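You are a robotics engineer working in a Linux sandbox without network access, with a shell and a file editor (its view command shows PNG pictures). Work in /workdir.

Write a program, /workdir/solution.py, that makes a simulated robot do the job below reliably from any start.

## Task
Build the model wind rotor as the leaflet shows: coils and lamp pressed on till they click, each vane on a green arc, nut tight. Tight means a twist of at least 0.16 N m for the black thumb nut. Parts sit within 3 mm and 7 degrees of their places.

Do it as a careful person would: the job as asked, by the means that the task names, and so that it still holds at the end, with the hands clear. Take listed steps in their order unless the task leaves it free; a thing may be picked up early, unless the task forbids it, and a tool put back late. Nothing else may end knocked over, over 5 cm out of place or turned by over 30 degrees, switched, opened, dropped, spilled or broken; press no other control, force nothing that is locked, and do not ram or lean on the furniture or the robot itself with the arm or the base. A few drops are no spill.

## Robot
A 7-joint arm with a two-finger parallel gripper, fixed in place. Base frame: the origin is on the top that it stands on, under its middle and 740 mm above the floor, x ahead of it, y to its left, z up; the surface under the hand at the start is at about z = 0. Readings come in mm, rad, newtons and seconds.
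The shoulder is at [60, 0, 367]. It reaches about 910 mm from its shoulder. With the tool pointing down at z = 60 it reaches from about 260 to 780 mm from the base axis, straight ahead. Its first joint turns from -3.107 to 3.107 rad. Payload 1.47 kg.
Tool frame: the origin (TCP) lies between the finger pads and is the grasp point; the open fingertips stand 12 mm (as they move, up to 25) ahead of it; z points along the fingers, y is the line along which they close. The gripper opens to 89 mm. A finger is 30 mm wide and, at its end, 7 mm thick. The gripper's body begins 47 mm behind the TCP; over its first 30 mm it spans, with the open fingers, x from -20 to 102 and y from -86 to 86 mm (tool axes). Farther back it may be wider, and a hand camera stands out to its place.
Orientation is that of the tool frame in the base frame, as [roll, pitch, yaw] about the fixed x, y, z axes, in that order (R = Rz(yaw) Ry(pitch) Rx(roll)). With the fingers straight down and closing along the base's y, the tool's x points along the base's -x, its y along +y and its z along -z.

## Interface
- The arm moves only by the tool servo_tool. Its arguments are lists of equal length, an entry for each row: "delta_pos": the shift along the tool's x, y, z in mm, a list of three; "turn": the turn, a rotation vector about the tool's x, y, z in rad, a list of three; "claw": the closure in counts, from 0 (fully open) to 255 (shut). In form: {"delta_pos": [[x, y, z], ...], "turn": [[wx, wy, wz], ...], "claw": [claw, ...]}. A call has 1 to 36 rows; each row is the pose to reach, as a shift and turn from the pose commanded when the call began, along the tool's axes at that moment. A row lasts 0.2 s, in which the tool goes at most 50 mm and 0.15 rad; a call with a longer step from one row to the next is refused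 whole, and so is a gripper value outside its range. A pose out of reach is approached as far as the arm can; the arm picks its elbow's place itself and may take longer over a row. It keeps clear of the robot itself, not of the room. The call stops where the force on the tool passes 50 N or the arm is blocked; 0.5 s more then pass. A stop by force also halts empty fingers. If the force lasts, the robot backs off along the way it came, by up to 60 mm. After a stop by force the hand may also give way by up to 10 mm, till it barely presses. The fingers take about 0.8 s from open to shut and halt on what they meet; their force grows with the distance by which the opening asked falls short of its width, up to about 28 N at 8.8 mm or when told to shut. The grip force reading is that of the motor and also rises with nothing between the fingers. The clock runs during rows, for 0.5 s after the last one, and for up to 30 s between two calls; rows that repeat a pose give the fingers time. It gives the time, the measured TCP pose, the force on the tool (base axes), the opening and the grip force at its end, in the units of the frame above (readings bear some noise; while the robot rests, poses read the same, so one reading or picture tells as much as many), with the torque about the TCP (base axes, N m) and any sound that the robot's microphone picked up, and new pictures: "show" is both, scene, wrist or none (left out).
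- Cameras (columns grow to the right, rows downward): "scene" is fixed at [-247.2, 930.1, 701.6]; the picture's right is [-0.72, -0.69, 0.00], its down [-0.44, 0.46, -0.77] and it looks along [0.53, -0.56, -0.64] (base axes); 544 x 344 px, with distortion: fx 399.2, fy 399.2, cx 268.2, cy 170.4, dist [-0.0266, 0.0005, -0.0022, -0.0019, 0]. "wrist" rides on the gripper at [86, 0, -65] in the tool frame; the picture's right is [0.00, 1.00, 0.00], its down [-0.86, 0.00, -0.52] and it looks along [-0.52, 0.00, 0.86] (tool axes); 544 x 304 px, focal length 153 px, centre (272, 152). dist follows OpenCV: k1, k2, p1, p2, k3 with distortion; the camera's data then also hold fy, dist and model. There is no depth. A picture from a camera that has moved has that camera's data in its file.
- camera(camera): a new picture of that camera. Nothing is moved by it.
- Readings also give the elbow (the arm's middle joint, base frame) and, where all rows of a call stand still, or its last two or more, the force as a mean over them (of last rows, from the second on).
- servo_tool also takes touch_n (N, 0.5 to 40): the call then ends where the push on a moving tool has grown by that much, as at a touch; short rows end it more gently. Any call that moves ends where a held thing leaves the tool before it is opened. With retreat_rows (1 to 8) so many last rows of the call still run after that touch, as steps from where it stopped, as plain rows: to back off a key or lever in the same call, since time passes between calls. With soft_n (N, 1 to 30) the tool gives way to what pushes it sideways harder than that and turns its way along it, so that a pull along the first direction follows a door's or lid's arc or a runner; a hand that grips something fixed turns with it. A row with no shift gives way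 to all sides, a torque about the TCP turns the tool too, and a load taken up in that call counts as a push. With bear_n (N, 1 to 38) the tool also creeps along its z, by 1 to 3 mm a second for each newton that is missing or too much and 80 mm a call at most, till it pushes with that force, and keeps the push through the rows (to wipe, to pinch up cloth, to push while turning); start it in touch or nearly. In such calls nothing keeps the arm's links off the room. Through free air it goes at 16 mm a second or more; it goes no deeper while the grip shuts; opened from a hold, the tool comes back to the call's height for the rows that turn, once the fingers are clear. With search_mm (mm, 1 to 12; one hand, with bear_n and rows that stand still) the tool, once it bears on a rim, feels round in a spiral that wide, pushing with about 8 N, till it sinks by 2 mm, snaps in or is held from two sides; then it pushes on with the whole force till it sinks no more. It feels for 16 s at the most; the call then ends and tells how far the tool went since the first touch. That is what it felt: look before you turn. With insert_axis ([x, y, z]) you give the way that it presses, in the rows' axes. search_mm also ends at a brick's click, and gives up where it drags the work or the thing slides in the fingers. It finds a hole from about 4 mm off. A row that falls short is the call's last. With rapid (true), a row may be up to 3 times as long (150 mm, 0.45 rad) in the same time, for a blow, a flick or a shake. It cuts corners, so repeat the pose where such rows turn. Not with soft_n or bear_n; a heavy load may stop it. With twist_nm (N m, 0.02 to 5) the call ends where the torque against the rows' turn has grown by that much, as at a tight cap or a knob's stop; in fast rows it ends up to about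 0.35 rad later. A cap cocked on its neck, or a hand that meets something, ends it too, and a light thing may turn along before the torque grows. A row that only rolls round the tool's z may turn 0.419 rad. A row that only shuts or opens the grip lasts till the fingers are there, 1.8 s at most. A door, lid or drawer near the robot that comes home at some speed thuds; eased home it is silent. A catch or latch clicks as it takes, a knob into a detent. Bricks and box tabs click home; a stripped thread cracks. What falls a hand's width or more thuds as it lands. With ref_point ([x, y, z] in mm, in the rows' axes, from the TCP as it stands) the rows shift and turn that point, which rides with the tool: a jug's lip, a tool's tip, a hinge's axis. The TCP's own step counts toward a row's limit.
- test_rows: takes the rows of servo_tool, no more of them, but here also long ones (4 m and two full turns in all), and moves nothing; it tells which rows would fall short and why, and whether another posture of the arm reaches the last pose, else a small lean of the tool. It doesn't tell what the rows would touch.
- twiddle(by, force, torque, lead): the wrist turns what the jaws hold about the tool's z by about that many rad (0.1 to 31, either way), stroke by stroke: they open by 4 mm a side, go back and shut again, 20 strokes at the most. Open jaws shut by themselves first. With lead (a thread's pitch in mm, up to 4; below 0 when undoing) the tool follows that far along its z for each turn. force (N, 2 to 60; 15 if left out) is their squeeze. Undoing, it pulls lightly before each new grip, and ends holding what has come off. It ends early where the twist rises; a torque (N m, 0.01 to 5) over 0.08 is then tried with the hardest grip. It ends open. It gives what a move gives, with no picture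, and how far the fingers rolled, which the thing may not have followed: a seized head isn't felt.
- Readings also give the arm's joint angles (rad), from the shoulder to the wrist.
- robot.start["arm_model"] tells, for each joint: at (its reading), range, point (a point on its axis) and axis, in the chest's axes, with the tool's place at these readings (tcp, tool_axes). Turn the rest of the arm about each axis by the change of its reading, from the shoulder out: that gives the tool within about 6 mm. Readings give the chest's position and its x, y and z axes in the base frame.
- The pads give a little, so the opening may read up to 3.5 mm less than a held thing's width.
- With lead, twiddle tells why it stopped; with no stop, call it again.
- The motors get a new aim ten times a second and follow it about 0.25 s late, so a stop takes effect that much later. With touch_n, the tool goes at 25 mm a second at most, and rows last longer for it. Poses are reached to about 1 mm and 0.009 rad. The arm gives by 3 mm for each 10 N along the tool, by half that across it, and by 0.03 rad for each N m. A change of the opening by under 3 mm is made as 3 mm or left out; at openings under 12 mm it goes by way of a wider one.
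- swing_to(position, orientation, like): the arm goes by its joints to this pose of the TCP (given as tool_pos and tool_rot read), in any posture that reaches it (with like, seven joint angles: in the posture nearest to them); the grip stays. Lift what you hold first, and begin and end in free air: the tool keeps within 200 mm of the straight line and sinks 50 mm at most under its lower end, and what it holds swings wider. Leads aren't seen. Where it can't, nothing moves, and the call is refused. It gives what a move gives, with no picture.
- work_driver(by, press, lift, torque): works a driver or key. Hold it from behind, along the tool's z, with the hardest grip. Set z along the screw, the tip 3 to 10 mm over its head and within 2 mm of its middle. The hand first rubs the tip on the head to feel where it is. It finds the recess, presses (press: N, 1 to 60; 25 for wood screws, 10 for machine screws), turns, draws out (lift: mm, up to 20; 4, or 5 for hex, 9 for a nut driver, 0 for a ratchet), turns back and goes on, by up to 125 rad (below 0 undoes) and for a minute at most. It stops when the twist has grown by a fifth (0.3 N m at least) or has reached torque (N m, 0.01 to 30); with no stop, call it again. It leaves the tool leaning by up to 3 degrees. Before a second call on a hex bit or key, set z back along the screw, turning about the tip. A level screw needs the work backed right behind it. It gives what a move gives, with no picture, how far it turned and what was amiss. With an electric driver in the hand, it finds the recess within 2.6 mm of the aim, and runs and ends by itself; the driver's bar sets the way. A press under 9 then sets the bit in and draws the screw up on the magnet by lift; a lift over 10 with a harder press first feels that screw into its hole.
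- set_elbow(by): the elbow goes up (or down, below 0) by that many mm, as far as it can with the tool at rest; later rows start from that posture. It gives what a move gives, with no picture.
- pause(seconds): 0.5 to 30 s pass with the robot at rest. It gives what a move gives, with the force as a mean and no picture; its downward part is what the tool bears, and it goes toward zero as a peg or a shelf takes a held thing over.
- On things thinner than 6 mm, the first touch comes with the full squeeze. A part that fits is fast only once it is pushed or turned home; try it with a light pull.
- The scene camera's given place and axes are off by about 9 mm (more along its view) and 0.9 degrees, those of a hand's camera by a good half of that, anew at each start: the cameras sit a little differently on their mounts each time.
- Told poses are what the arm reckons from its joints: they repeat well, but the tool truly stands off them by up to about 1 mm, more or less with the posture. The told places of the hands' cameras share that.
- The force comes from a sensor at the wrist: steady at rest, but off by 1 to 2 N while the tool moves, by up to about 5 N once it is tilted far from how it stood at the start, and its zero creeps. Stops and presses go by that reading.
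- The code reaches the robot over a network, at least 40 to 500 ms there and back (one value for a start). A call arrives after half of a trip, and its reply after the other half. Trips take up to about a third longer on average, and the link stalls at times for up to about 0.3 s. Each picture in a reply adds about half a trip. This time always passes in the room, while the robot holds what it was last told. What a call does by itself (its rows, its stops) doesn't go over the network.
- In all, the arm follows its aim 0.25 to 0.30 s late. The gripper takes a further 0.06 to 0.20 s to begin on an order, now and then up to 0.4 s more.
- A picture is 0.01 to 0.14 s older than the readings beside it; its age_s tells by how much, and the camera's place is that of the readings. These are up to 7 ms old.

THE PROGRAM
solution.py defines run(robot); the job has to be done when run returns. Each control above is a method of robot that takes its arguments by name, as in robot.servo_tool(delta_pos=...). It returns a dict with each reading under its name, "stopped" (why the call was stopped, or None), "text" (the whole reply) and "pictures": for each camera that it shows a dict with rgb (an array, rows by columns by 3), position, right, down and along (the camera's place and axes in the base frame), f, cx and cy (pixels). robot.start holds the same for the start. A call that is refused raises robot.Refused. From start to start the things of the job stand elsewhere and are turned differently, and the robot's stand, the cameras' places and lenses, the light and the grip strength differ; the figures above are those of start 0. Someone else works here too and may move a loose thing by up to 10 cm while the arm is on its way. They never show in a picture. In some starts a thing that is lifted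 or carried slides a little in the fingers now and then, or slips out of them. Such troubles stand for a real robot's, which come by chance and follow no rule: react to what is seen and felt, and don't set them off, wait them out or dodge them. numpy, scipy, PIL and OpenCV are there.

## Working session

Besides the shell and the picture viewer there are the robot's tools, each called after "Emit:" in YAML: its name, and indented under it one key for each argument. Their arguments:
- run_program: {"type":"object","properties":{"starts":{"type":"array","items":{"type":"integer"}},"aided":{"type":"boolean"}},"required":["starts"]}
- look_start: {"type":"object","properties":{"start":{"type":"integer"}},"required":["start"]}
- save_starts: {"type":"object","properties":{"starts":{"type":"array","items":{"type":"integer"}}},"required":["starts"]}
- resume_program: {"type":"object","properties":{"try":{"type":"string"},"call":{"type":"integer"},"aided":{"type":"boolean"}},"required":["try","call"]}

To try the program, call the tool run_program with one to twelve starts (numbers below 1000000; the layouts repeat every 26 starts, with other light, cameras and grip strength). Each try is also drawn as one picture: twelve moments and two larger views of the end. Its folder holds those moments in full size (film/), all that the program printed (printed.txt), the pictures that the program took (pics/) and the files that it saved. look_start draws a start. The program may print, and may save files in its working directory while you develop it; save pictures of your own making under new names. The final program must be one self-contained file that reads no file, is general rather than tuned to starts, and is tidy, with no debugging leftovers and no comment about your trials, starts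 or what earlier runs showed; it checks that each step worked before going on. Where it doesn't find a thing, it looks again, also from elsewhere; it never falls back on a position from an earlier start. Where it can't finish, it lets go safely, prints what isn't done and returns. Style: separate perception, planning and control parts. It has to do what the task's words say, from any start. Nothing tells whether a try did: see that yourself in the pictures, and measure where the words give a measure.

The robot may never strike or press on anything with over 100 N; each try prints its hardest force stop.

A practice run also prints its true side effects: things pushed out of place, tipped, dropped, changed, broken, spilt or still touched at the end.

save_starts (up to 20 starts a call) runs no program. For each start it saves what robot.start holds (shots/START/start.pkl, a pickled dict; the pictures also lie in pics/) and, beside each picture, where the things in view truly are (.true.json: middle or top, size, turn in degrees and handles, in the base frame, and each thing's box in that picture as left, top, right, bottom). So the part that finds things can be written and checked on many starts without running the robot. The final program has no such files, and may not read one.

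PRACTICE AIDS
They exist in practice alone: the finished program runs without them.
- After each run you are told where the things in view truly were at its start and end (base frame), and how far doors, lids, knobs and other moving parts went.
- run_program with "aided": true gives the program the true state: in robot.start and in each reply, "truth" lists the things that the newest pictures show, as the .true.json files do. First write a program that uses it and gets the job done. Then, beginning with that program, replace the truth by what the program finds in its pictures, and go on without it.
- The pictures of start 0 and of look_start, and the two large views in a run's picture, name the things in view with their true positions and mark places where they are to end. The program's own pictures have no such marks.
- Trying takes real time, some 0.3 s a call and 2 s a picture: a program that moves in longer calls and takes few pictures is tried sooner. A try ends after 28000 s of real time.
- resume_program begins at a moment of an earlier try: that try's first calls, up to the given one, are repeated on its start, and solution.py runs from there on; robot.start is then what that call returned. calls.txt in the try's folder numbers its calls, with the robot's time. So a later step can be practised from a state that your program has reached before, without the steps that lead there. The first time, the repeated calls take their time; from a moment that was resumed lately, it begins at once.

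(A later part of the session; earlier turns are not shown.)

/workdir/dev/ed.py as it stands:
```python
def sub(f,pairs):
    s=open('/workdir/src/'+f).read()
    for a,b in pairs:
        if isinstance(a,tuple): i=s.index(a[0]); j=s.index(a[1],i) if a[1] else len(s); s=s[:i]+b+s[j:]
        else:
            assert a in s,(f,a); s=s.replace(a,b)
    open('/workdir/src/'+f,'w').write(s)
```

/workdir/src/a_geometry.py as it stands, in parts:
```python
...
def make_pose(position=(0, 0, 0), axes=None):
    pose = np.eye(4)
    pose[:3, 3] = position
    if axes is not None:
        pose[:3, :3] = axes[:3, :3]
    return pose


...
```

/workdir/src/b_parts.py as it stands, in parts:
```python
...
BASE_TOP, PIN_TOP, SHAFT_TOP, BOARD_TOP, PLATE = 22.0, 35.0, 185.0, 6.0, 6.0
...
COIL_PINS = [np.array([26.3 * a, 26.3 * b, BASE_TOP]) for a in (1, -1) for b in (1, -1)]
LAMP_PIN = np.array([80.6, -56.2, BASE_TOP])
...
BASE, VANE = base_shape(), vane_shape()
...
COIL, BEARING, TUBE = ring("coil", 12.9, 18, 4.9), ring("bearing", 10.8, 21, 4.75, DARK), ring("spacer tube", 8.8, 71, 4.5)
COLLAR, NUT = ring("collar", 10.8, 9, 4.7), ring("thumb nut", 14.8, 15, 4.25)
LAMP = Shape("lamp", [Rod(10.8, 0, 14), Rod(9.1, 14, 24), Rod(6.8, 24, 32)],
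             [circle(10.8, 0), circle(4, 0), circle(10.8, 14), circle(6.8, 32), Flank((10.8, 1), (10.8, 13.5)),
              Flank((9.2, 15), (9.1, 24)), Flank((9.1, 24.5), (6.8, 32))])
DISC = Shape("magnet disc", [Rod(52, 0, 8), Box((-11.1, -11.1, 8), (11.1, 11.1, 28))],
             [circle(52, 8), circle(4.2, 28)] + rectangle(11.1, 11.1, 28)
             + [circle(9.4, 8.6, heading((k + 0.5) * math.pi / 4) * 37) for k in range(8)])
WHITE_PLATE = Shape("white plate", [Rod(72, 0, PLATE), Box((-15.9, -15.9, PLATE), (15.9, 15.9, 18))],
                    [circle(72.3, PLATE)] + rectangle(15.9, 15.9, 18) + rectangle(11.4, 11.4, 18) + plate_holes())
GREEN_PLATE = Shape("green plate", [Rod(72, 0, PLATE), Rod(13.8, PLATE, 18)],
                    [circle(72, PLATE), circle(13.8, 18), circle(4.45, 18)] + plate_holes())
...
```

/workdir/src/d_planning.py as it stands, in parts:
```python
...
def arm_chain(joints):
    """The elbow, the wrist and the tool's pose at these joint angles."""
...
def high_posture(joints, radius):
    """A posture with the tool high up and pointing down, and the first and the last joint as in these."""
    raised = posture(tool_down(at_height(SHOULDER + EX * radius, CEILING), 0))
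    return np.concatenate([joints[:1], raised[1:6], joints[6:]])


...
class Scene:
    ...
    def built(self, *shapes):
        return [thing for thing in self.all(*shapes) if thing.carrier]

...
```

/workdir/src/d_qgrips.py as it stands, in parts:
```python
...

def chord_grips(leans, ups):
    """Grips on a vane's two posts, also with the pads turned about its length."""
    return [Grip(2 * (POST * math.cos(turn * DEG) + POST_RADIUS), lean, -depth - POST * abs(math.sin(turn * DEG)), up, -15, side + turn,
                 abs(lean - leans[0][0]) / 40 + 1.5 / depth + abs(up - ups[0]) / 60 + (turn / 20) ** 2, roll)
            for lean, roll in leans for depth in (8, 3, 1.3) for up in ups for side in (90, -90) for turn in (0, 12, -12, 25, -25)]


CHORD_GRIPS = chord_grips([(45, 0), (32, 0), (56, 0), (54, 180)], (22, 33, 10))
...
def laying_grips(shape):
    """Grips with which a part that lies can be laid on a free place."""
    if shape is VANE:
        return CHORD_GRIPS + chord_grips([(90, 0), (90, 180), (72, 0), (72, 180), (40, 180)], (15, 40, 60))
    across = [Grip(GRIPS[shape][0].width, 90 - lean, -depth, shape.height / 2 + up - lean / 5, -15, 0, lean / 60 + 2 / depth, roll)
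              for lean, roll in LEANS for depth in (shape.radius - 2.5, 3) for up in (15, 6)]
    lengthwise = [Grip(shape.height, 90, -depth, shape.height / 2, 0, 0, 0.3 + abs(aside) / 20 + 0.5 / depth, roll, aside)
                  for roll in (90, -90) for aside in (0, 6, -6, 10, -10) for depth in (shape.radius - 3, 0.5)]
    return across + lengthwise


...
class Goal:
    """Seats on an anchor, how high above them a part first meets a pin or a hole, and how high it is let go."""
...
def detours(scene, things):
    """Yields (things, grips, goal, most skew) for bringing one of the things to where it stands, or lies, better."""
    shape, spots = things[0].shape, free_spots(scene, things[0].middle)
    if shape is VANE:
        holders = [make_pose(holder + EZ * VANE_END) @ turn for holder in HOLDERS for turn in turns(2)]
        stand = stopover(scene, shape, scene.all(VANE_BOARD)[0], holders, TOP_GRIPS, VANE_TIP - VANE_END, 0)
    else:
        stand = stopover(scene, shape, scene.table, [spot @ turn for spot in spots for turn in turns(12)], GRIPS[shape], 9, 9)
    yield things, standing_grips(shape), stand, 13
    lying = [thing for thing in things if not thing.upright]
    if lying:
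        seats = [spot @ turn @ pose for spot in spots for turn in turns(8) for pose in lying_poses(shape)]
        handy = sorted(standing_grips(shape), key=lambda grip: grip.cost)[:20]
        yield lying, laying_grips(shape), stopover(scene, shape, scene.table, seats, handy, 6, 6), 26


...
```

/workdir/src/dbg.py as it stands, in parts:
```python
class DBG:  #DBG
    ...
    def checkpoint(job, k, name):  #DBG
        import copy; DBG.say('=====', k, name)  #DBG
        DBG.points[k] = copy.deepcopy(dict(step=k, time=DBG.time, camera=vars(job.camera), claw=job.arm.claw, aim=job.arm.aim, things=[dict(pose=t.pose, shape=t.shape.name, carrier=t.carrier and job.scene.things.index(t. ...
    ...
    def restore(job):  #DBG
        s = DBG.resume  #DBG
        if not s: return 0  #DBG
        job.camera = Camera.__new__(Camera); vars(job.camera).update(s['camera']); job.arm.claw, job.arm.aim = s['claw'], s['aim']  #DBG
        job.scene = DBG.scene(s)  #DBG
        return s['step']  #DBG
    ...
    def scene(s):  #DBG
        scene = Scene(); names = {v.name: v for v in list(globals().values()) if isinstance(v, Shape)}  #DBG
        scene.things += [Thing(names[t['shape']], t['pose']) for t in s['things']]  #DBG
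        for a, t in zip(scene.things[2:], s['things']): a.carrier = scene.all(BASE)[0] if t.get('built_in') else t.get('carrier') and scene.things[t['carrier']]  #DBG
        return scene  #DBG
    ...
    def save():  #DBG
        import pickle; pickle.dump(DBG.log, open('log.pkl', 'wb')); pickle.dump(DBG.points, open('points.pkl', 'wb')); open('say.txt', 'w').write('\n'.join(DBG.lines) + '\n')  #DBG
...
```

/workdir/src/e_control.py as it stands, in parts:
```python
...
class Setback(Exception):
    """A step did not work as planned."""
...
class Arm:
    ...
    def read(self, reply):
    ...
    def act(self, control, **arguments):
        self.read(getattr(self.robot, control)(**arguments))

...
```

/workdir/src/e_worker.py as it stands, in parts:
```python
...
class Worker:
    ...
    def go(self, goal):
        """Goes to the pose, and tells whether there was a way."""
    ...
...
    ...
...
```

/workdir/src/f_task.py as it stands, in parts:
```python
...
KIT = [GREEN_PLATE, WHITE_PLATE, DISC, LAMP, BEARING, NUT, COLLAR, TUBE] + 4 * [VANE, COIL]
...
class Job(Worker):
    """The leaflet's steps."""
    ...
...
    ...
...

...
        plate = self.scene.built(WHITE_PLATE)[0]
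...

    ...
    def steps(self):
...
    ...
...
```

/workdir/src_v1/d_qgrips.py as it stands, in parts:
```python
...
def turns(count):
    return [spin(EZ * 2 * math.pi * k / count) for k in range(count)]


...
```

```bash
cd /workdir && cat src/e_control.py src/e_worker.py
```

```text
# ======================================================================================
# Control
# ======================================================================================

class Setback(Exception):
    """A step did not work as planned."""


class Slip(Setback):
    """What the fingers held has left them."""


class Arm:
    """Turns poses in the base frame into the robot's rows, and keeps its latest readings."""

    def __init__(self, robot):
        self.robot, self.claw, self.clicks, self.holds, self.trail = robot, 0, 0, 0, []
        self.read(robot.start)

    def read(self, reply):
        self.aim = self.pose = make_pose(reply["tool_pos"], Rotation.from_euler("xyz", reply["tool_rot"]).as_matrix())
        self.force, self.torque = np.array(reply["ft_force"], float), np.array(reply["torque"], float)
        self.opening, self.joints, self.reply = reply["opening"], np.array(reply["joint angles"]), reply
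        self.trail.append(self.pose)
        self.listen(reply)
        DBG.reply(reply)  #DBG
        if self.holds and (self.opening < self.holds / 2 or "left the tool" in reply["text"]):
            self.holds = 0
            raise Slip("a part slipped out of the fingers")

    def listen(self, reply):
        self.clicks += sum(row.count("snap") for row in reply.get("text", "").splitlines() if row.startswith("heard"))

    def act(self, control, **arguments):
        self.read(getattr(self.robot, control)(**arguments))

    def rows(self, poses):
        local = [inverse(self.aim) @ pose for pose in poses]
        return dict(delta_pos=[place_of(pose).tolist() for pose in local], turn=[rotvec(pose).tolist() for pose in local],
                    claw=[self.claw] * len(poses))

    def reaches(self, poses):
        reply = self.robot.test_rows(**self.rows(poses[::-1][::1 + len(poses) // 36][::-1]))
        if "would fall short" in reply: DBG.say(reply["would fall short"][:200], posture(poses[-1]))  #DBG
        return "would fall short" not in reply

    def send(self, poses, **options):
        """Makes one call and tells whether its rows ran to their end."""
        self.act("servo_tool", **self.rows(poses), **options)
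        done = not self.reply["stopped"] and "out of reach" not in self.reply["text"]
        if done and "bear_n" not in options:
            self.aim = blend(poses[-1], self.pose, 0.2 if norm(self.force) < 4 else 0)
        return done

    def follow(self, poses, speed=200.0, **options):
        """Goes through the poses and tells whether the tool got to the last."""
        rows = []
        for pose in poses:
            last = rows[-1] if rows else self.aim
            if pose is poses[-1] or max(np.divide(difference(last, pose), (1.5, 0.01))) > 1:
                rows += steps(last, pose, speed * 0.2, 0.12)
        while rows:
            count = len(list(itertools.takewhile(lambda row: difference(self.aim, row)[1] < 2.2, rows[:36])))
            if not self.send(rows[:count], **options):
                return False
            rows = rows[count:]
        return True

    def move(self, pose, speed=100.0):
        if not self.follow([pose], speed):
            raise Setback("the arm was stopped on its way")

    def feel(self, pose, force=4.0, speed=25.0, **options):
        """Moves slowly, ending at a touch; tells whether the tool got there untouched."""
        return self.follow([pose], speed, touch_n=force, **options)

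    def search(self, force, radius):
        """Bears down and feels round for a hole."""
        self.send([self.aim] * 2, bear_n=force, search_mm=radius, insert_axis=(-self.aim[2, :3]).tolist())

    def trim(self, pose):
        """Takes out what the tool stands off the pose, in free air."""
        for _ in range(3):
            if max(np.divide(difference(self.pose, pose), (0.55, 0.006))) > 1:
                self.aim = blend(self.aim, self.pose, 0.7)
                self.feel(pose, 6)

    def open_to(self, opening):
        claw = int(np.clip(round(255 * (1 - opening / 90)), 0, 255))
        if claw != self.claw:
            self.claw = claw
            self.send([self.aim])

    def swing(self, pose):
        angles = Rotation.from_matrix(pose[:3, :3]).as_euler("xyz")
        self.act("swing_to", position=place_of(pose).tolist(), orientation=angles.tolist(), like=posture(pose).tolist())
        if self.reply["stopped"]:
            raise Setback("the arm was stopped on its way")
        self.aim, self.trail = pose, [pose]

    def cross(self, poses):
        """Goes along the poses by the joints, which keeps the elbow up; tells whether the arm could."""
        for piece in np.array_split(poses, 1 + len(poses) // 14):
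            try:
                self.swing(piece[-1])
            except self.robot.Refused as why:
                DBG.say('swing refused', why, self.joints, posture(piece[-1]))  #DBG
                if not self.reaches(list(piece)):
                    return False
                if not self.follow(list(piece)):
                    raise Setback("the arm was stopped on its way")
        return True

    def picture(self):
        reply = self.robot.camera(camera="wrist")
        self.listen(reply)
        DBG.picture(self, reply)  #DBG
        return reply["pictures"]["wrist"]


LOOKALIKES = (COIL, NUT), (LAMP, BEARING)
KEYS = {WHITE_PLATE: 20, GREEN_PLATE: 6}  # how high above its seat a plate meets what sets its turn


class Worker:
    """The skills that the job is made of: going, looking, taking and putting."""

    def __init__(self, robot):
        self.arm, self.scene = Arm(robot), Scene()
        self.load = self.errand = None  # what the hand holds, posed in the tool's frame, and the goal it was taken for
        self.was_lying, self.last_seen = False, {}
        self.camera = Camera(robot.start["pictures"]["wrist"], self.arm.pose) if not DBG.resume else None

    # ---- going

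    def glide(self, goal):
        """Goes straight to the pose, feeling its way where the room is tight."""
        arm = self.arm
        way = steps(arm.aim, goal, 15, 0.1) if max(np.divide(difference(arm.aim, goal), (1, 0.01))) > 1 else []
        for roomy, poses in itertools.groupby(way, lambda pose: self.scene.is_free([pose], arm.opening, self.load, 14)):
            *_, last = poses
            if not (arm.follow([last], 120) if roomy else arm.feel(last, 7)):
                DBG.say('STOPPED', roomy, place_of(arm.pose), arm.pose[:3, 0], arm.pose[:3, 2], place_of(goal), arm.force, DBG.nearest(self.scene, arm.pose, arm.opening, self.load))  #DBG
                raise Setback("the arm was stopped on its way")

    def go(self, goal):
        """Goes to the pose, and tells whether there was a way."""
        arm = self.arm
        shift, turn = difference(arm.aim, goal)
        way = steps(arm.aim, goal, 15, 0.1)
        if shift < 100 and turn < 0.7 and self.scene.is_free(way, arm.opening, self.load, 6) and arm.reaches(way):
            self.glide(goal)
            return True
        route = self.scene.route(arm.aim, goal, arm.opening, self.load)
        if route is None:
            DBG.say('no route', place_of(goal), DBG.why(self.scene, arm.aim, goal, arm.opening, self.load))  #DBG
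            return False
        way_out, legs, (corner, _) = route
        for pose in way_out:
            self.glide(pose)
        if not all(arm.cross(leg) for leg in legs) or not arm.reaches([corner, goal]):
            return False
        self.glide(corner)
        self.glide(goal)
        return True

    def back_off(self):
        """Goes back the way the tool came, till it has some room."""
        arm = self.arm
        for pose in [shifted(arm.pose, EZ * 12)] + arm.trail[::-1] + [make_pose(at_height(place_of(arm.trail[0]), CEILING), arm.trail[0])]:
            if pose[2, 3] > arm.pose[2, 3] - 1:
                arm.feel(pose, 12)
                if self.scene.is_free([arm.pose], arm.opening, self.load, 6):
                    return

    # ---- looking

    def view(self):
        return View(self.camera, self.arm.picture(), self.arm.opening)

    def look(self, point, height, count, offset=45):
        """Views of the point from different sides."""
        views = []
        for least in [80 * DEG] * count + [25 * DEG] * count:
            for pose in viewpoints(point, height, offset, self.arm.joints) if len(views) < count else ():
                if (all(difference(pose, view.tool)[1] > least for view in views)
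                        and self.scene.is_free([pose], self.arm.opening, self.load, ROUTE_MARGIN + 2) and self.go(pose)):
                    views.append(self.view())
                    break
        if not views and point[2] + height < 270:
            return self.look(point, height + 50, count, offset)
        if not views:
            raise Setback("there is no place to look from")
        return views

    def sweep(self):
        """Views of the whole table from high up."""
        arm, views = self.arm, []
        side, here = math.copysign(math.pi / 2, -arm.joints[6]), azimuth(place_of(arm.pose) - SHOULDER)

        def post(angle):
            return tool_down(at_height(SHOULDER + heading(angle) * (420 if angle > 1.4 else 380), 290), angle + side)

        if arm.pose[2, 3] > 250 and not self.scene.all(BASE):
            arm.cross([post(here)])
        for angle in np.arange(100, -126, -25)[::1 if here > -0.2 else -1] * DEG:
            if self.go(post(angle)):
                views.append(self.view())
        return views

    def forget(self, thing):
        self.scene.things.remove(thing)
        self.last_seen[thing.shape] = thing.middle

    def inspect(self, thing):
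        """Looks closely at a loose thing, corrects what is known of it, and tells whether it is what it seemed."""
        scene, supposed = self.scene, thing.shape
        DBG.tag = 'inspect'  #DBG
        views, others = self.look(thing.top - EZ * 6, 60, 2), scene.screens(thing)
        for board in scene.all(VANE_BOARD, DISC_BOARD):
            if thing.gap(board, 30) < 30:
                self.refit(board, board, views)
        shapes = next((pair for pair in LOOKALIKES if supposed in pair and thing.upright), [supposed])
        score, seen = max((close_fit(shape, thing, views, others) for shape in shapes), key=lambda found: found[0])
        DBG.say('inspect', thing.shape.name, '->', seen.shape.name, score, seen.middle, seen.middle - thing.middle, 'level' if seen.level else '', DBG.error(seen))  #DBG
        DBG.note(thing=seen.pose, shape=seen.shape.name)  #DBG
        if score < 0.36:
            self.forget(thing)
            return False
        if seen.shape is not supposed and len(scene.all(seen.shape)) == 1:
            for other in scene.loose(seen.shape):
                other.shape, other.views = supposed, []
        thing.shape, thing.pose, thing.views = seen.shape, seen.pose, views
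        scene.rest(thing)
        self.check_round(thing.middle, 90, views, thing)
        return seen.shape is supposed

    def check_round(self, point, radius, views, spared=None):
        """Corrects the poses of the loose parts and the vanes round a point, and finds vanes that have moved."""
        scene = self.scene
        for thing in scene.loose(*GRIPS) + scene.built(VANE):
            others = scene.screens(thing)
            clear = [view for view in views if view.shows(thing.points, others).mean() > 0.6]
            if clear and thing is not spared and apart(thing.middle, point) < radius:
                score, seen = settle(thing.shape, [thing.pose], clear, FLAT if thing.level else FREE, others)
                if score < .5 or norm(seen.middle - thing.middle) > 3: DBG.say('round', thing.shape.name, len(clear), score, seen.middle - thing.middle, DBG.error(seen))  #DBG
                thing.views = []
                if score < 0.25:
                    self.forget(thing)
                elif len(clear) > 1 and score > 0.45 and not thing.carrier:
                    thing.pose = seen.pose
                    scene.rest(thing)
        take_stock(views, scene, 4 * [VANE])

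    def refit(self, thing, mark, views):
        """Follows a thing that may have been nudged, by the edges of a mark that moves with it."""
        others = self.scene.screens(thing) + [Thing(self.load.shape, view.tool @ self.load.pose) for view in views if self.load]
        seen = Thing(mark.shape, mark.pose)
        fit([seen], views, FLAT * [0.2, 0.2, 1, 1, 1, 0.02 if mark.shape is VANE_HOLES else 0.2], (6, 4, 3, 2, 1.5), others)
        score = credit(seen, views, others)
        DBG.say('refit', mark.shape.name, credit(mark, views, others), score, seen.middle - mark.middle, wrap(yaw_of(seen.pose) - yaw_of(mark.pose)) / DEG, DBG.error(seen))  #DBG
        if score > max(0.45, credit(mark, views, others)):
            self.scene.shift(thing, seen.pose @ inverse(mark.pose))

    # ---- taking and putting

    def take(self, grasp, goal):
        """Takes a thing up, and tells whether the arm could get there."""
        arm, thing, grip, others = self.arm, grasp.thing, grasp.grip, self.scene.screens(grasp.thing)
        arm.open_to(grasp.opening)
        if not self.go(grasp.above(45)) or not arm.reaches([grasp.pose]):
            return False
        DBG.tag = 'pre'  #DBG
        view = self.view()
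        fit([thing], thing.views + [view], FLAT if thing.level else FREE, (3, 2, 1.5), others)
        DBG.say('pre', agreement(thing, view, others), DBG.error(thing), arm.joints, 'cost', grasp.cost, grip.cost)  #DBG
        DBG.note(thing=thing.pose, shape=thing.shape.name)  #DBG
        if agreement(thing, view, others) < 0.2 < view.shows(thing.points, others).mean() - 0.3:
            raise Setback(f"the {thing.shape.name} is no longer where it was")
        pose = grasp.pose
        arm.trim(grasp.above(40))
        if not (arm.feel(grasp.above(4), 3) and arm.feel(grasp.above(0 if thing.upright else -2), 3, 8)):
            DBG.say('touched', place_of(arm.pose) - place_of(pose), arm.force)  #DBG
            if arm.pose[2, 3] - pose[2, 3] > 3.5:
                raise Setback(f"the fingers met something on their way to the {thing.shape.name}")
            arm.move(shifted(arm.pose, EZ * 0.7))
        off = inverse(arm.pose) @ pose
        arm.open_to(0)
        DBG.say('gripped', arm.opening, place_of(off), arm.force)  #DBG
        if not -4.5 < arm.opening - grip.width < 2.5:
            arm.open_to(max(grasp.opening, arm.opening + PLAY))
            raise Setback(f"the fingers missed the {thing.shape.name}")
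        self.scene.things.remove(thing)
        self.load = Thing(thing.shape, make_pose(place_of(off) * [1, 0, 1], rotation(rotvec(off) * EY)) @ inverse(grip.pose))
        self.errand, self.was_lying, arm.holds = goal, not thing.upright, grip.width
        self.lift()
        return True

    def lift(self):
        """Raises the load till it is clear of what it lay on or sat round."""
        arm = self.arm
        ends = column(arm.aim, range(25, 200, 10))
        end = next((pose for pose in ends if self.scene.room(Thing(self.load.shape, pose @ self.load.pose), 4) >= 4), ends[0])
        if not arm.feel(end, 15):
            raise Setback(f"the {self.load.shape.name} didn't come up")

    def check_load(self, view):
        """Corrects the load's pose if the view shows that it has slid in the fingers."""
        held = Thing(self.load.shape, view.tool @ self.load.pose)
        self.load.pose = inverse(view.tool) @ held_pose(held, view, self.scene.screens(held), self.was_lying)

    def bring(self, goal):
        """Carries the load to just above where it meets the goal, and returns the pose at which it is to end."""
        arm, anchor = self.arm, goal.anchor
        for _, seat in itertools.islice(goal.ranked(self.scene, self.load, arm.holds + PLAY), 6):
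            end = anchor.pose @ seat @ inverse(self.load.pose)
            if self.go(shifted(end, EZ * (goal.rise + 10))):
                DBG.tag = 'over'  #DBG
                view = self.view()
                self.check_load(view)
                if anchor.shape.edges:
                    self.refit(anchor, Thing(VANE_HOLES, anchor.pose @ seat) if anchor.shape is VANE_BOARD else anchor, [view])
                descent = column(anchor.pose @ seat @ inverse(self.load.pose), np.linspace(goal.rise, goal.drop, 6))
                if self.scene.is_free(descent, arm.opening, None, 0.1) and arm.reaches(descent):
                    self.hover(anchor.pose @ seat, goal.rise + 4)
                    return anchor.pose @ seat
                DBG.say('descent not free', [DBG.nearest(self.scene, p, arm.opening) for p in descent])  #DBG
        raise Setback(f"there is no way to the {self.load.shape.name}'s place")

    def hover(self, target, height):
        self.arm.trim(shifted(target, EZ * height) @ inverse(self.load.pose))

    def height_over(self, target):
        return (self.arm.pose @ self.load.pose)[2, 3] - target[2, 3]

    def sink(self, target, height, force):
        """Lowers the load to that high above the target, and tells whether it got there untouched."""
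        arm = self.arm
        free = arm.feel(shifted(arm.aim, EZ * (height - self.height_over(target))), force)
        DBG.say('sink', height, free, place_of(arm.pose @ self.load.pose) - place_of(target), arm.force)  #DBG
        return free

    def enter(self, target, height, twists=(0, 0, 0)):
        """Lowers the load to that height; wherever it is held up, feels for the way and tries the twists."""
        for twist in twists:
            if twist:
                self.hover(target @ spin(EZ * twist * DEG), self.height_over(target) + 3)
            self.sink(target, height - 1.5, 3)
            if self.height_over(target) > height + 2.7:
                self.arm.search(6, 4)
                DBG.say('search', place_of(self.arm.pose @ self.load.pose) - place_of(target), self.arm.force)  #DBG
            if self.height_over(target) <= height + 2.7:
                return
        raise Setback(f"the {self.load.shape.name} didn't go on")

    def release(self, pose):
        """Lets go of the load, which is to come to rest at this pose, and rises clear of it."""
        arm, thing = self.arm, Thing(self.load.shape, pose)
        opening, arm.holds, self.load = arm.holds + PLAY, 0, None
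        arm.open_to(opening)
        self.scene.things.append(thing)
        tips = carry(arm.pose, [(x, 0, finger_tip(arm.opening)) for x in (15, -15)])[:, 2].min()
        if not arm.feel(shifted(arm.aim, EZ * max(10, thing.top[2] - tips + 10)), 7):
            raise Setback("the fingers caught on something")
        return thing

    def put(self, goal):
        """Puts the load on one of the goal's seats, and returns it as a thing of the scene."""
        target, key = self.bring(goal), KEYS.get(self.load.shape)
        if goal.anchor is self.scene.table:
            self.sink(target, -3, 3)
        elif key:
            self.enter(target, key + 5)
            self.hover(make_pose(at_height(place_of(target if key > 10 else self.arm.pose @ self.load.pose), target[2, 3]), target), key + 3)
            self.enter(target, 0, (0, 1.2, -1.2, 2.5, -2.5))
        else:
            self.enter(target, goal.drop)
        return self.release(target)

    def press(self, thing):
        """Presses the thing down with shut fingers till it clicks."""
        arm, top = self.arm, shifted(thing.pose, EZ * (thing.shape.height + 2))
        poses = [(finger.cost, top @ turn @ finger.pose) for finger in PRESSING for turn in turns(24)]
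        options = best_first(poses, lambda pose: 0.3 * difference(arm.pose, pose)[1] + effort(self.scene, column(pose, (-3, 15)), 0, [thing]))
        arm.open_to(0)
        for pose in itertools.islice(options, 6):
            if self.go(shifted(pose, EZ * 8)) and arm.reaches([shifted(pose, -EZ * 15)]):
                break
        else:
            raise Setback(f"there is no way to press the {thing.shape.name}")
        arm.trim(shifted(pose, EZ * 4))
        rest = arm.force
        arm.feel(shifted(pose, -EZ * 5), 3)
        while not arm.clicks and arm.force[2] - rest[2] < 42 and arm.pose[2, 3] > pose[2, 3] - 6:
            sideways = 0.7 * (place_of(pose) - place_of(arm.pose)) + 0.1 * (arm.force - rest)
            if not arm.send([shifted(arm.aim, at_height(sideways, -1.5))]):
                break
        DBG.say('press', place_of(arm.pose) - place_of(pose), arm.force - rest, pose[2, 2])  #DBG
        arm.move(shifted(pose, EZ * 15), 50)
        if not arm.clicks:
            raise Setback(f"the {thing.shape.name} didn't click")
```

```bash
cd /workdir && cat src/f_task.py; cat dev/mock.py; cat dev/say.sh dev/sh.py dev/ed.py
```

```text
# ======================================================================================
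# The job
# ======================================================================================

FURNITURE = [VANE_BOARD, DISC_BOARD, BASE]
KIT = [GREEN_PLATE, WHITE_PLATE, DISC, LAMP, BEARING, NUT, COLLAR, TUBE] + 4 * [VANE, COIL]
SEATS = {BEARING: 22, DISC: 43, WHITE_PLATE: 51, TUBE: 71, GREEN_PLATE: 143, COLLAR: 161, NUT: 170}
ATTEMPTS = 12


class Job(Worker):
    """The leaflet's steps."""

    @property
    def base(self):
        return self.scene.all(BASE)[0]

    # ---- finding the parts

    def map_table(self, views, wanted):
        scene = Scene()
        take_stock(views, scene, FURNITURE)
        if len(scene.all(*FURNITURE)) < len(FURNITURE):
            raise Setback("the base and the boards weren't found")
        vane_board, disc_board = scene.all(VANE_BOARD) + scene.all(DISC_BOARD)
        if vane_board.pose[:3, 0] @ disc_board.pose[:3, 0] < 0:
            disc_board.pose = disc_board.pose @ spin(EZ * math.pi)
        leaflet = find_leaflet(views, scene)
        scene.things += [leaflet, Thing(BACKDROP, leaflet.pose)]
        take_stock(views, scene, wanted)
        self.scene = scene

    def survey(self):
        """Finds everything on the table, and how the camera truly sits on the hand."""
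        DBG.tag = 'sweep'  #DBG
        views = [self.view()] + self.sweep()
        take_white(views, [self.scene.stand])
        self.map_table(views, [GREEN_PLATE, WHITE_PLATE])
        marks, screens = self.scene.all(GREEN_PLATE, WHITE_PLATE, BASE), self.scene.all(STAND, LEAFLET)
        fit(marks, views, FLAT, (6, 5, 4, 3, 2), screens, calibrate=True)
        self.map_table(views, KIT)
        DBG.say('stock', self.camera.error, DBG.stock[-8:])  #DBG
        if not self.scene.all(GREEN_PLATE):
            raise Setback("the green plate wasn't found")
        DBG.tag = 'green'  #DBG
        plate = self.scene.all(GREEN_PLATE)[0]
        close = self.look(plate.top, 110, 1, -20) + self.look(plate.top, 50, 3)
        fit([plate], views + close, FLAT, (5, 4, 3, 2, 1.5), self.scene.screens(plate), calibrate=True)
        DBG.say('calibrated', self.camera.error[:3], self.camera.error[3:] / DEG, np.array([agreement(plate, v) for v in close]))  #DBG
        DBG.tag = 'base'  #DBG
        close = self.look(at_height(self.base.middle, 80), 150, 3)
        for thing in self.scene.all(*FURNITURE, *KIT):
            fit([thing], best_views(thing, views + close, screens), FLAT if thing.upright else FREE, (3, 2, 1.5), screens)
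            self.scene.rest(thing)
        DBG.say('base', place_of(self.base.pose), yaw_of(self.base.pose) / DEG, credit(self.base, close), DBG.error(self.base))  #DBG
        if not any(self.inspect(tube) for tube in self.scene.all(TUBE)):
            self.last_seen[TUBE] = self.scene.all(DISC_BOARD)[0].middle
            self.locate(TUBE, self.on_shaft(TUBE))

    def locate(self, shape, goal):
        """Looks for a missing part: where it was last seen, over the whole table, and closely round the furniture."""
        places = [self.last_seen[shape]] if shape in self.last_seen else []
        refuted = []
        for place in places + [None] + [thing.middle for thing in self.scene.all(*FURNITURE)]:
            DBG.tag = 'again'  #DBG
            views = self.sweep() if place is None else self.look(at_height(place, 10), 160, 3, 40)
            for thing in candidates(views, self.scene, shape, goal)[:3]:
                if sum(norm(thing.middle - point) < 12 for point in refuted) < 2:
                    self.scene.things.append(thing)
                    if self.inspect(thing):
                        return [thing]
                    refuted.append(thing.middle)
        return self.scene.loose(shape)

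    def refresh(self, point):
        """Looks again at what is round a point, and corrects the scene."""
        scene = self.scene
        DBG.tag = 'refresh'  #DBG
        views = self.look(at_height(point, 10), 160, 2, 40)
        for thing in scene.all(*FURNITURE) + scene.built(DISC, WHITE_PLATE):
            if apart(thing.middle, point) < 220:
                self.refit(thing, thing, views)
        if not self.load:
            self.check_round(point, 150, views)

    # ---- getting a part into the hand

    def pick(self, things, grips, goal, most_skew):
        """Takes whichever of the things is best brought to the goal, and tells whether one could be taken."""
        things = list(things)
        while things:
            options = grasps(self.scene, things, grips, goal, most_skew)
            best = next(options, None)
            if not best:
                return False
            thing = best.thing
            if not thing.views:
                if not self.inspect(thing):
                    self.locate(things[0].shape, goal)
                    raise Slip("a part was not where it had been")
                continue
            same = (grasp for grasp in options if grasp.thing is thing)
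            if any(self.take(grasp, goal) for grasp in itertools.chain([best], itertools.islice(same, 4))):
                return True
            things.remove(thing)
        return False

    def fetch(self, shape, goal):
        """Takes up a part for the goal; if it can't be brought there as it lies, it is first stood up or moved."""
        for _ in range(6):
            if self.load and self.errand is goal:
                return
            if self.load:
                self.put(self.errand)
            things = self.scene.loose(shape) or self.locate(shape, goal)
            if not things:
                raise Setback(f"the {shape.name} wasn't found")
            if not (self.pick(things, GRIPS[shape], goal, 13) or self.pick_to_move(things) or self.make_room(things)):
                break
        raise Setback(f"the {shape.name} can't be taken")

    def pick_to_move(self, things):
        return any(self.pick(*detour) for detour in detours(self.scene, things))

    def make_room(self, things):
        """Takes up a neighbour of the things to put it aside, and tells whether one could be taken."""
        gaps = {other: min(thing.gap(other, 70) for thing in things) for other in self.scene.loose(*KIT) if other not in things}
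        return any(self.pick_to_move([other]) for other in sorted(gaps, key=gaps.get) if gaps[other] < 70)

    def set_down(self):
        """Puts the load on a free place or, failing that, lets it go as low as it gets."""
        held = Thing(self.load.shape, self.arm.pose @ self.load.pose)
        for _, _, goal, _ in detours(self.scene, [held, Thing(held.shape, lying_poses(held.shape)[0])]):
            if any(goal.ranked(self.scene, self.load, self.arm.holds + PLAY)):
                return self.put(goal)
        spot = place_of(free_spots(self.scene, held.middle)[0])
        any(self.go(pose) for pose in itertools.islice(viewpoints(spot, 110, 0, self.arm.joints), 5))
        self.arm.feel(shifted(self.arm.aim, -EZ * self.arm.aim[2, 3]), 3)
        return self.release(self.arm.pose @ self.load.pose)

    def recover(self, setback, again):
        """Gets the hand free after a setback, and finds out how things stand."""
        arm, spot = self.arm, place_of(self.arm.pose)
        dropped = self.load if not arm.holds else None
        if dropped:
            self.load, self.last_seen[dropped.shape] = None, spot
            arm.open_to(GRIPS[dropped.shape][0].width + PLAY)
        elif not isinstance(setback, Slip):
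            self.scene.mishaps.append(arm.pose)
        self.back_off()
        if self.load:
            self.check_load(self.view())
            if again:
                self.set_down()
        self.refresh(spot)
        if dropped:
            self.locate(dropped.shape, self.errand)

    # ---- the steps

    def clear_site(self):
        """Moves aside the parts that could no longer be taken once the rotor stands."""
        if self.load:
            self.set_down()
        for thing in self.scene.loose(TUBE, VANE, COLLAR, NUT):
            later = Scene()
            later.things = self.scene.all(TABLE, STAND, BACKDROP, *FURNITURE) + [Thing(ROTOR, self.base.pose)]
            if apart(thing.middle, self.base.middle) < 260 and thing in self.scene.things:
                if not any(any(grasps(later, *detour)) for detour in detours(later, [thing])) and self.pick_to_move([thing]):
                    self.put(self.errand)

    def install(self, shape, goal):
        """Brings a part to the goal, unless one has come down there already, and returns it."""
        for thing in self.scene.loose(shape) if not self.load else ():
            if goal.seat_of(thing) is not None and (thing.views or self.inspect(thing)) and goal.seat_of(thing) is not None:
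                return thing
        self.fetch(shape, goal)
        return self.put(goal)

    def on_pin(self, pin):
        return Goal(self.base, [make_pose(pin) @ turn for turn in turns(24)], PIN_TOP - BASE_TOP, 6)

    def on_shaft(self, shape):
        below = {WHITE_PLATE: DISC, GREEN_PLATE: WHITE_PLATE, COLLAR: GREEN_PLATE, NUT: GREEN_PLATE}.get(shape)
        anchor = self.scene.built(below)[0] if below else self.base
        seats = [make_pose(EZ * (SEATS[shape] - anchor.pose[2, 3])) @ turn for turn in turns(4 if shape in KEYS else 24)]
        return Goal(anchor, seats, SHAFT_TOP - SEATS[shape], 15 if shape is BEARING else 0)

    def on_arcs(self):
        plate = self.scene.built(WHITE_PLATE)[0]
        seats = [turn @ make_pose((SLOT, 0, PLATE + VANE_END)) for turn in turns(4)]
        free = [seat for seat in seats if all(apart(place_of(plate.pose @ seat), vane.middle) > 20 for vane in self.scene.built(VANE))]
        return Goal(plate, free, VANE_TIP - VANE_END)

    def clip_on(self, shape, goal):
        part = self.install(shape, goal)
        if not self.arm.clicks:
            self.press(part)
        part.carrier, self.arm.clicks = goal.anchor, 0

    def stack(self, shape, goal):
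        """Puts a part on the rotor, and looks whether it has come to sit in its place."""
        part, scene = self.install(shape, goal), self.scene
        DBG.tag = 'review'  #DBG
        views, others = self.look(at_height(self.base.middle, 80), 140, 2), scene.screens(part)
        part.carrier = goal.anchor
        for thing in dict.fromkeys([self.base, goal.anchor]):
            self.refit(thing, thing, views)
        seen = Thing(shape, part.pose)
        fit([seen], views, [0.5, 0.5, 10, 1e-4, 1e-4, 0.5], (5, 4, 3, 2, 1.5), others)
        DBG.note(thing=seen.pose, shape=shape.name)  #DBG
        DBG.say('review', credit(seen, views, others), seen.middle - part.middle, wrap(yaw_of(seen.pose) - yaw_of(part.pose)) / DEG, DBG.error(part))  #DBG
        if credit(seen, views, others) < 0.3 or goal.seat_of(seen) is None:
            part.carrier, part.pose, part.views = None, seen.pose, []
            raise Setback(f"the {shape.name} doesn't sit in its place")
        part.pose = make_pose(at_height(place_of(seen.pose), goal.seat_of(seen)[2, 3]), seen.pose)

    def screw_on(self, shape, goal):
        self.fetch(shape, goal)
        target = self.bring(goal)
        self.sink(target, 0, 3)
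        for k in range(8):
            DBG.tag = 'nut'; self.view()  #DBG
            DBG.say('nut', DBG.error(Thing(NUT, target)), self.height_over(target), self.arm.force, self.arm.torque * 100, self.arm.opening, self.arm.joints[6])  #DBG
            self.arm.holds = 0
            self.arm.act("twiddle", by=2 * math.pi, force=15, torque=0.2, lead=1.25)

    def steps(self):
        """Yields (name, work), each once the steps before it are done."""
        def step(work, shape, goal):
            return shape.name, functools.partial(work, shape, goal)

        yield "survey of the table", self.survey
        yield "clearing of the site", self.clear_site
        yield step(self.clip_on, LAMP, self.on_pin(LAMP_PIN))
        for pin in COIL_PINS:
            yield step(self.clip_on, COIL, self.on_pin(pin))
        for shape in [BEARING, DISC, WHITE_PLATE, TUBE] + 4 * [VANE] + [GREEN_PLATE, COLLAR]:
            yield step(self.stack, shape, self.on_arcs() if shape is VANE else self.on_shaft(shape))
        yield step(self.screw_on, NUT, self.on_shaft(NUT))

    def persist(self, work):
        """Does a piece of work, and tries again after setbacks."""
        setback, failures = None, 0
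        for _ in range(ATTEMPTS):
            try:
                if setback and self.scene.all(BASE):
                    self.recover(setback, failures > 1)
                work()
                self.scene.mishaps.clear()
                return
            except (Setback, self.arm.robot.Refused) as error:
                DBG.say('SETBACK', error)  #DBG
                setback, failures = error, failures + 1 if self.arm.holds else 0
        raise Setback(setback)


def run(robot):
    job = Job(robot)
    first = DBG.restore(job)  #DBG
    try:
        for k, (name, work) in enumerate(job.steps(), -1):
            if first and k < first: continue  #DBG
            DBG.checkpoint(job, k, name)  #DBG
            job.persist(work)
        DBG.checkpoint(job, k + 1, 'end')  #DBG
    except Setback as setback:
        print("Not done:", k, name, setback)
    finally:
        DBG.save()
import os
# flow/planning test with a kinematic stand-in for the robot and perception stubbed out
exec(open('/workdir/dev/lib.py').read())
NM={v.name:v for v in list(globals().values()) if isinstance(v,Shape)}
class Mock:
    class Refused(Exception): pass
    def __init__(s):
        st=pickle.load(open('/workdir/shots/0/start.pkl','rb')); s.start=st; s.T=make_pose(st['tool_pos'],Rotation.from_euler('xyz',st['tool_rot']).as_matrix()); s.o=89; s.t=0; s.n=0
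        s.pic=st['pictures']['wrist']; s.mount=inverse(s.T)@told_pose(s.pic); s.w=0
    def rep(s,text=''):
        s.n+=1; q=posture(s.T)
        return {'time':round(s.t,1),'tool_pos':place_of(s.T),'tool_rot':Rotation.from_matrix(s.T[:3,:3]).as_euler('xyz'),'ft_force':[0,0,0],'torque':[0,0,0],'opening':s.o,'joint angles':np.zeros(7) if q is None else q,'text':text,'stopped':None}
    def servo_tool(s,delta_pos,turn,claw,**k):
        s.T=s.T@make_pose(delta_pos[-1],rotation(turn[-1])); s.t+=.2*len(claw)+.8
        f=sys._getframe(); 
        while f and f.f_code.co_name not in('take','press'): f=f.f_back
        if claw[-1]<255: s.w=0
        elif f and f.f_code.co_name=='take': s.w=f.f_locals['grip'].width
        s.o=max(s.w,90*(1-claw[-1]/255)); return s.rep('heard: snap' if f and f.f_code.co_name=='press' else '')
    def test_rows(s,**k): return {}
    def twiddle(s,**k): return s.rep()
    def pause(s,**k): return s.rep()
    def swing_to(s,position,orientation,like): s.T=make_pose(position,Rotation.from_euler('xyz',orientation).as_matrix()); s.t+=2; return s.rep()
    def camera(s,camera):
        P=s.T@s.mount; return {'pictures':{'wrist':dict(s.pic,position=P[:3,3],right=P[:3,0],down=P[:3,1],along=P[:3,2])}}
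def fit(*a,**k): pass
def agreement(*a): return .8
def credit(*a): return .8
def take_white(*a): pass
def settle(shape,poses,*a,**k): return .8,Thing(shape,poses[0])
def close_fit(shape,thing,*a): return (.8 if thing.shape is shape else .6),Thing(shape,thing.pose)
def candidates(*a): return []
def find_leaflet(v,sc): return [t for t in WORLD if t.shape is LEAFLET][0]
def take_stock(v,sc,w,*a): sc.things+=[Thing(t.shape,t.pose) for t in WORLD if t.shape in w and not sc.all(t.shape)]
def worlds():
    W={s%26:[Thing(NM[n],p) for n,p in r[1]] for s,r in pickle.load(open('/workdir/dev/stock.pkl','rb')).items() if s!=25}
    for f in sorted(glob.glob('/workdir/runs/*/points.pkl')):
        P=pickle.load(open(f,'rb'))
        if 1 in P and len(P[1]['things'])>=21: W[int(f.split('start')[1].split('/')[0].split('_')[0])%26]=DBG.scene(P[1]).things
    return W
def one(s):
    global WORLD
    import signal; signal.signal(signal.SIGALRM,lambda *a:(_ for _ in ()).throw(TimeoutError())); signal.alarm(int(os.environ.get("T",150)))
    WORLD=W[s]; DBG.lines.clear(); DBG.log.clear(); m=Mock(); t=time.time(); DBG.save=lambda:0
    import io,contextlib; o=io.StringIO()
    with contextlib.redirect_stdout(o):
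        try: run(m)
        except TimeoutError: print('TIMEOUT')
    pickle.dump(DBG.points,open(f'/tmp/mock{s}.pkl','wb')); DBG.points={}
    signal.alarm(0); open(f'/tmp/mock{s}.txt','w').write('\n'.join(DBG.lines))
    print(s,'cpu %.0f sim %.0f calls %d pics %d noroute %d'%(time.time()-t,m.t,m.n,len(DBG.log),sum('no route' in l for l in DBG.lines)),' | '.join(o.getvalue().split('\n'))[:300],flush=True)
W=worlds()
if __name__=='__main__':
    from multiprocessing import Pool
    with Pool(2) as p: p.map(one,[int(a) for a in sys.argv[1:]] or sorted(W),1)
#!/bin/bash
# say.sh run start [width]
grep -v -e 'refit base' -e 'refit vane board' -e 'refit disc board' /workdir/runs/$(printf %03d $1)_start$2/say.txt | sed "s/; the commanded pose is now the measured one//; s/the tool went since the first touch/went/; s/, 'stopped in row 2: it sank and bears again, or is held from two sides'/ SANK/; s/np.float64//g; s/np.True_/U/g; s/np.False_/L/g; s/array//g; s/\.\([ ]\|\]\)/\1/g; s/\[ /[/g" | cut -c1-${3:-170}
# sh.py size run:start:idx[:dots] ... : crops round the held/noted thing
import os
exec(open('/workdir/dev/lib.py').read())
NM={v.name:v for v in list(globals().values()) if isinstance(v,Shape)}
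@functools.cache
def opened(run,s):
    cam,V=getviews(run,s); L=load(run,s); P=pickle.load(open(f'/workdir/runs/{run:03d}_start{s}/points.pkl','rb')); vars(cam).update(P[max(P)]['camera']); return cam,V,L,P
if __name__=='__main__':
    ims=[]; size=int(sys.argv[1])
    for a in sys.argv[2:]:
        a=a.split(':'); run,s,i=map(int,a[:3]); cam,V,L,P=opened(run,s); v,l=V[i],L[i]
        if 'shape' in l and a[3:]!=['w']:
            t=Thing(NM[l['shape']],v.tool@l['load'] if 'load' in l else l['thing']); ims.append(crop(v,t,size,':'.join(a)+l['tag'],a[3:]!=['0'],pad=int(os.environ.get("PAD",30))))
        else: ims.append(cv2.resize((255*(v.rgb[:,120:424]/255)**.7).astype('u1'),(size,size),interpolation=cv2.INTER_CUBIC))
    sheet(ims,min(len(ims),1280//size))
def sub(f,pairs):
    s=open('/workdir/src/'+f).read()
    for a,b in pairs:
        if isinstance(a,tuple): i=s.index(a[0]); j=s.index(a[1],i) if a[1] else len(s); s=s[:i]+b+s[j:]
        else:
            assert a in s,(f,a); s=s.replace(a,b)
    open('/workdir/src/'+f,'w').write(s)
```

```bash
cd /workdir
python3 - <<'EOF'
exec(open('dev/ed.py').read())
sub('f_task.py',[
('ATTEMPTS = 12\n','ORDER = [LAMP, COIL, BEARING, DISC, WHITE_PLATE, TUBE, VANE, GREEN_PLATE, COLLAR, NUT]\nATTEMPTS = 12\n'),
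('raise Slip("a part was not where it had been")','raise Surprise("a part was not where it had been")'),
('if self.load and self.errand is goal:','if self.load and self.errand.anchor is goal.anchor:'),
('elif not isinstance(setback, Slip):','elif not isinstance(setback, Surprise):'),
(('    def on_pin(self, pin):','    def on_shaft'),'''    def goal_for(self, shape):
        if shape in (LAMP, COIL):
            return self.on_pin(([LAMP_PIN] + COIL_PINS)[len(self.scene.built(LAMP, COIL))])
        return self.on_arcs() if shape is VANE else self.on_shaft(shape)

    def on_pin(self, pin):
        return Goal(self.base, [make_pose(pin) @ turn for turn in turns(24)], PIN_TOP - BASE_TOP, 6)

'''),
(('    def steps(self):','    def persist'),'''    def lacking(self):
        """The parts that are still to be built in, in the leaflet's order."""
        return [shape for shape in ORDER for _ in range(KIT.count(shape) - len(self.scene.built(shape)))]

    def add_next(self):
        shape = self.lacking()[0]
        {LAMP: self.clip_on, COIL: self.clip_on, NUT: self.screw_on}.get(shape, self.stack)(shape, self.goal_for(shape))

    def build(self):
        if DBG.restore(self): self.survey = self.clear_site = lambda: 0  #DBG
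        DBG.checkpoint(self, -1, 'survey')  #DBG
        self.persist(self.survey)
        DBG.checkpoint(self, 0, 'clear')  #DBG
        self.persist(self.clear_site)
        for _ in range(2 * len(KIT)):
            if self.lacking():
                DBG.checkpoint(self, 17 - len(self.lacking()), self.lacking()[0].name)  #DBG
                self.persist(self.add_next)

    def withdraw(self):
        """Puts down what the hand still holds, and raises it."""
        if self.load:
            self.set_down()
        if not any(self.go(arm_chain(high_posture(self.arm.joints, radius))[2]) for radius in (300, 380, 460)):
            self.back_off()

'''),
('''            self.arm.act("twiddle", by=2 * math.pi, force=15, torque=0.2, lead=1.25)
''','''            self.arm.act("twiddle", by=2 * math.pi, force=15, torque=0.2, lead=1.25)
        self.arm.holds = 30
        self.release(target).carrier = goal.anchor
'''),
(('def run(robot):',None),'''def run(robot):
    job = Job(robot)
    for work in job.build, functools.partial(job.persist, job.withdraw):
        try:
            work()
        except Setback as setback:
            print("Giving up:", setback)
        finally: DBG.checkpoint(job, 17, 'end'); DBG.save()  #DBG
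    lacking = ", ".join(shape.name for shape in job.lacking())
    print(f"Not built in: {lacking}." if lacking else "The rotor is built.")
'''),
])
sub('e_control.py',[('''class Slip(Setback):
    """What the fingers held has left them."""''','''class Surprise(Setback):
    """A thing has slipped or moved, through no fault of the plan."""'''),('raise Slip(','raise Surprise(')])
sub('e_worker.py',[('raise Setback(f"the {thing.shape.name} is no longer','raise Surprise(f"the {thing.shape.name} is no longer')])
sub('d_qgrips.py',[('def chord_grips(leans, ups):','def chord_grips(leans, ups, rolls=(0, 12, -12, 25, -25)):'),
('for turn in (0, 12, -12, 25, -25)]','for turn in rolls]'),
('''        return CHORD_GRIPS + chord_grips([(90, 0), (90, 180), (72, 0), (72, 180), (40, 180)], (15, 40, 60))''',
'''        leans = [(90, 0), (90, 180), (72, 0), (72, 180), (40, 180)]
        return CHORD_GRIPS + chord_grips(leans, (15, 40, 60), (0, 12, -12, 25, -25, 38, -38))'''),
('handy, 6, 6), 26','handy, 6, 6), 39')])
EOF
./build.sh && (OMP_NUM_THREADS=1 T=200 timeout 500 python3 dev/mock.py 0 8 1 2)
```

```text
2030 solution.py
0 cpu 64 sim 812 calls 460 pics 118 noroute 0 Giving up: the vane can't be taken | Not built in: vane, green plate, collar, thumb nut. | 
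8 cpu 75 sim 689 calls 391 pics 104 noroute 0 Giving up: the vane can't be taken | Not built in: vane, vane, green plate, collar, thumb nut. | 
1 cpu 42 sim 934 calls 550 pics 134 noroute 0 The rotor is built. | 
2 cpu 49 sim 876 calls 515 pics 126 noroute 0 The rotor is built. | 
```

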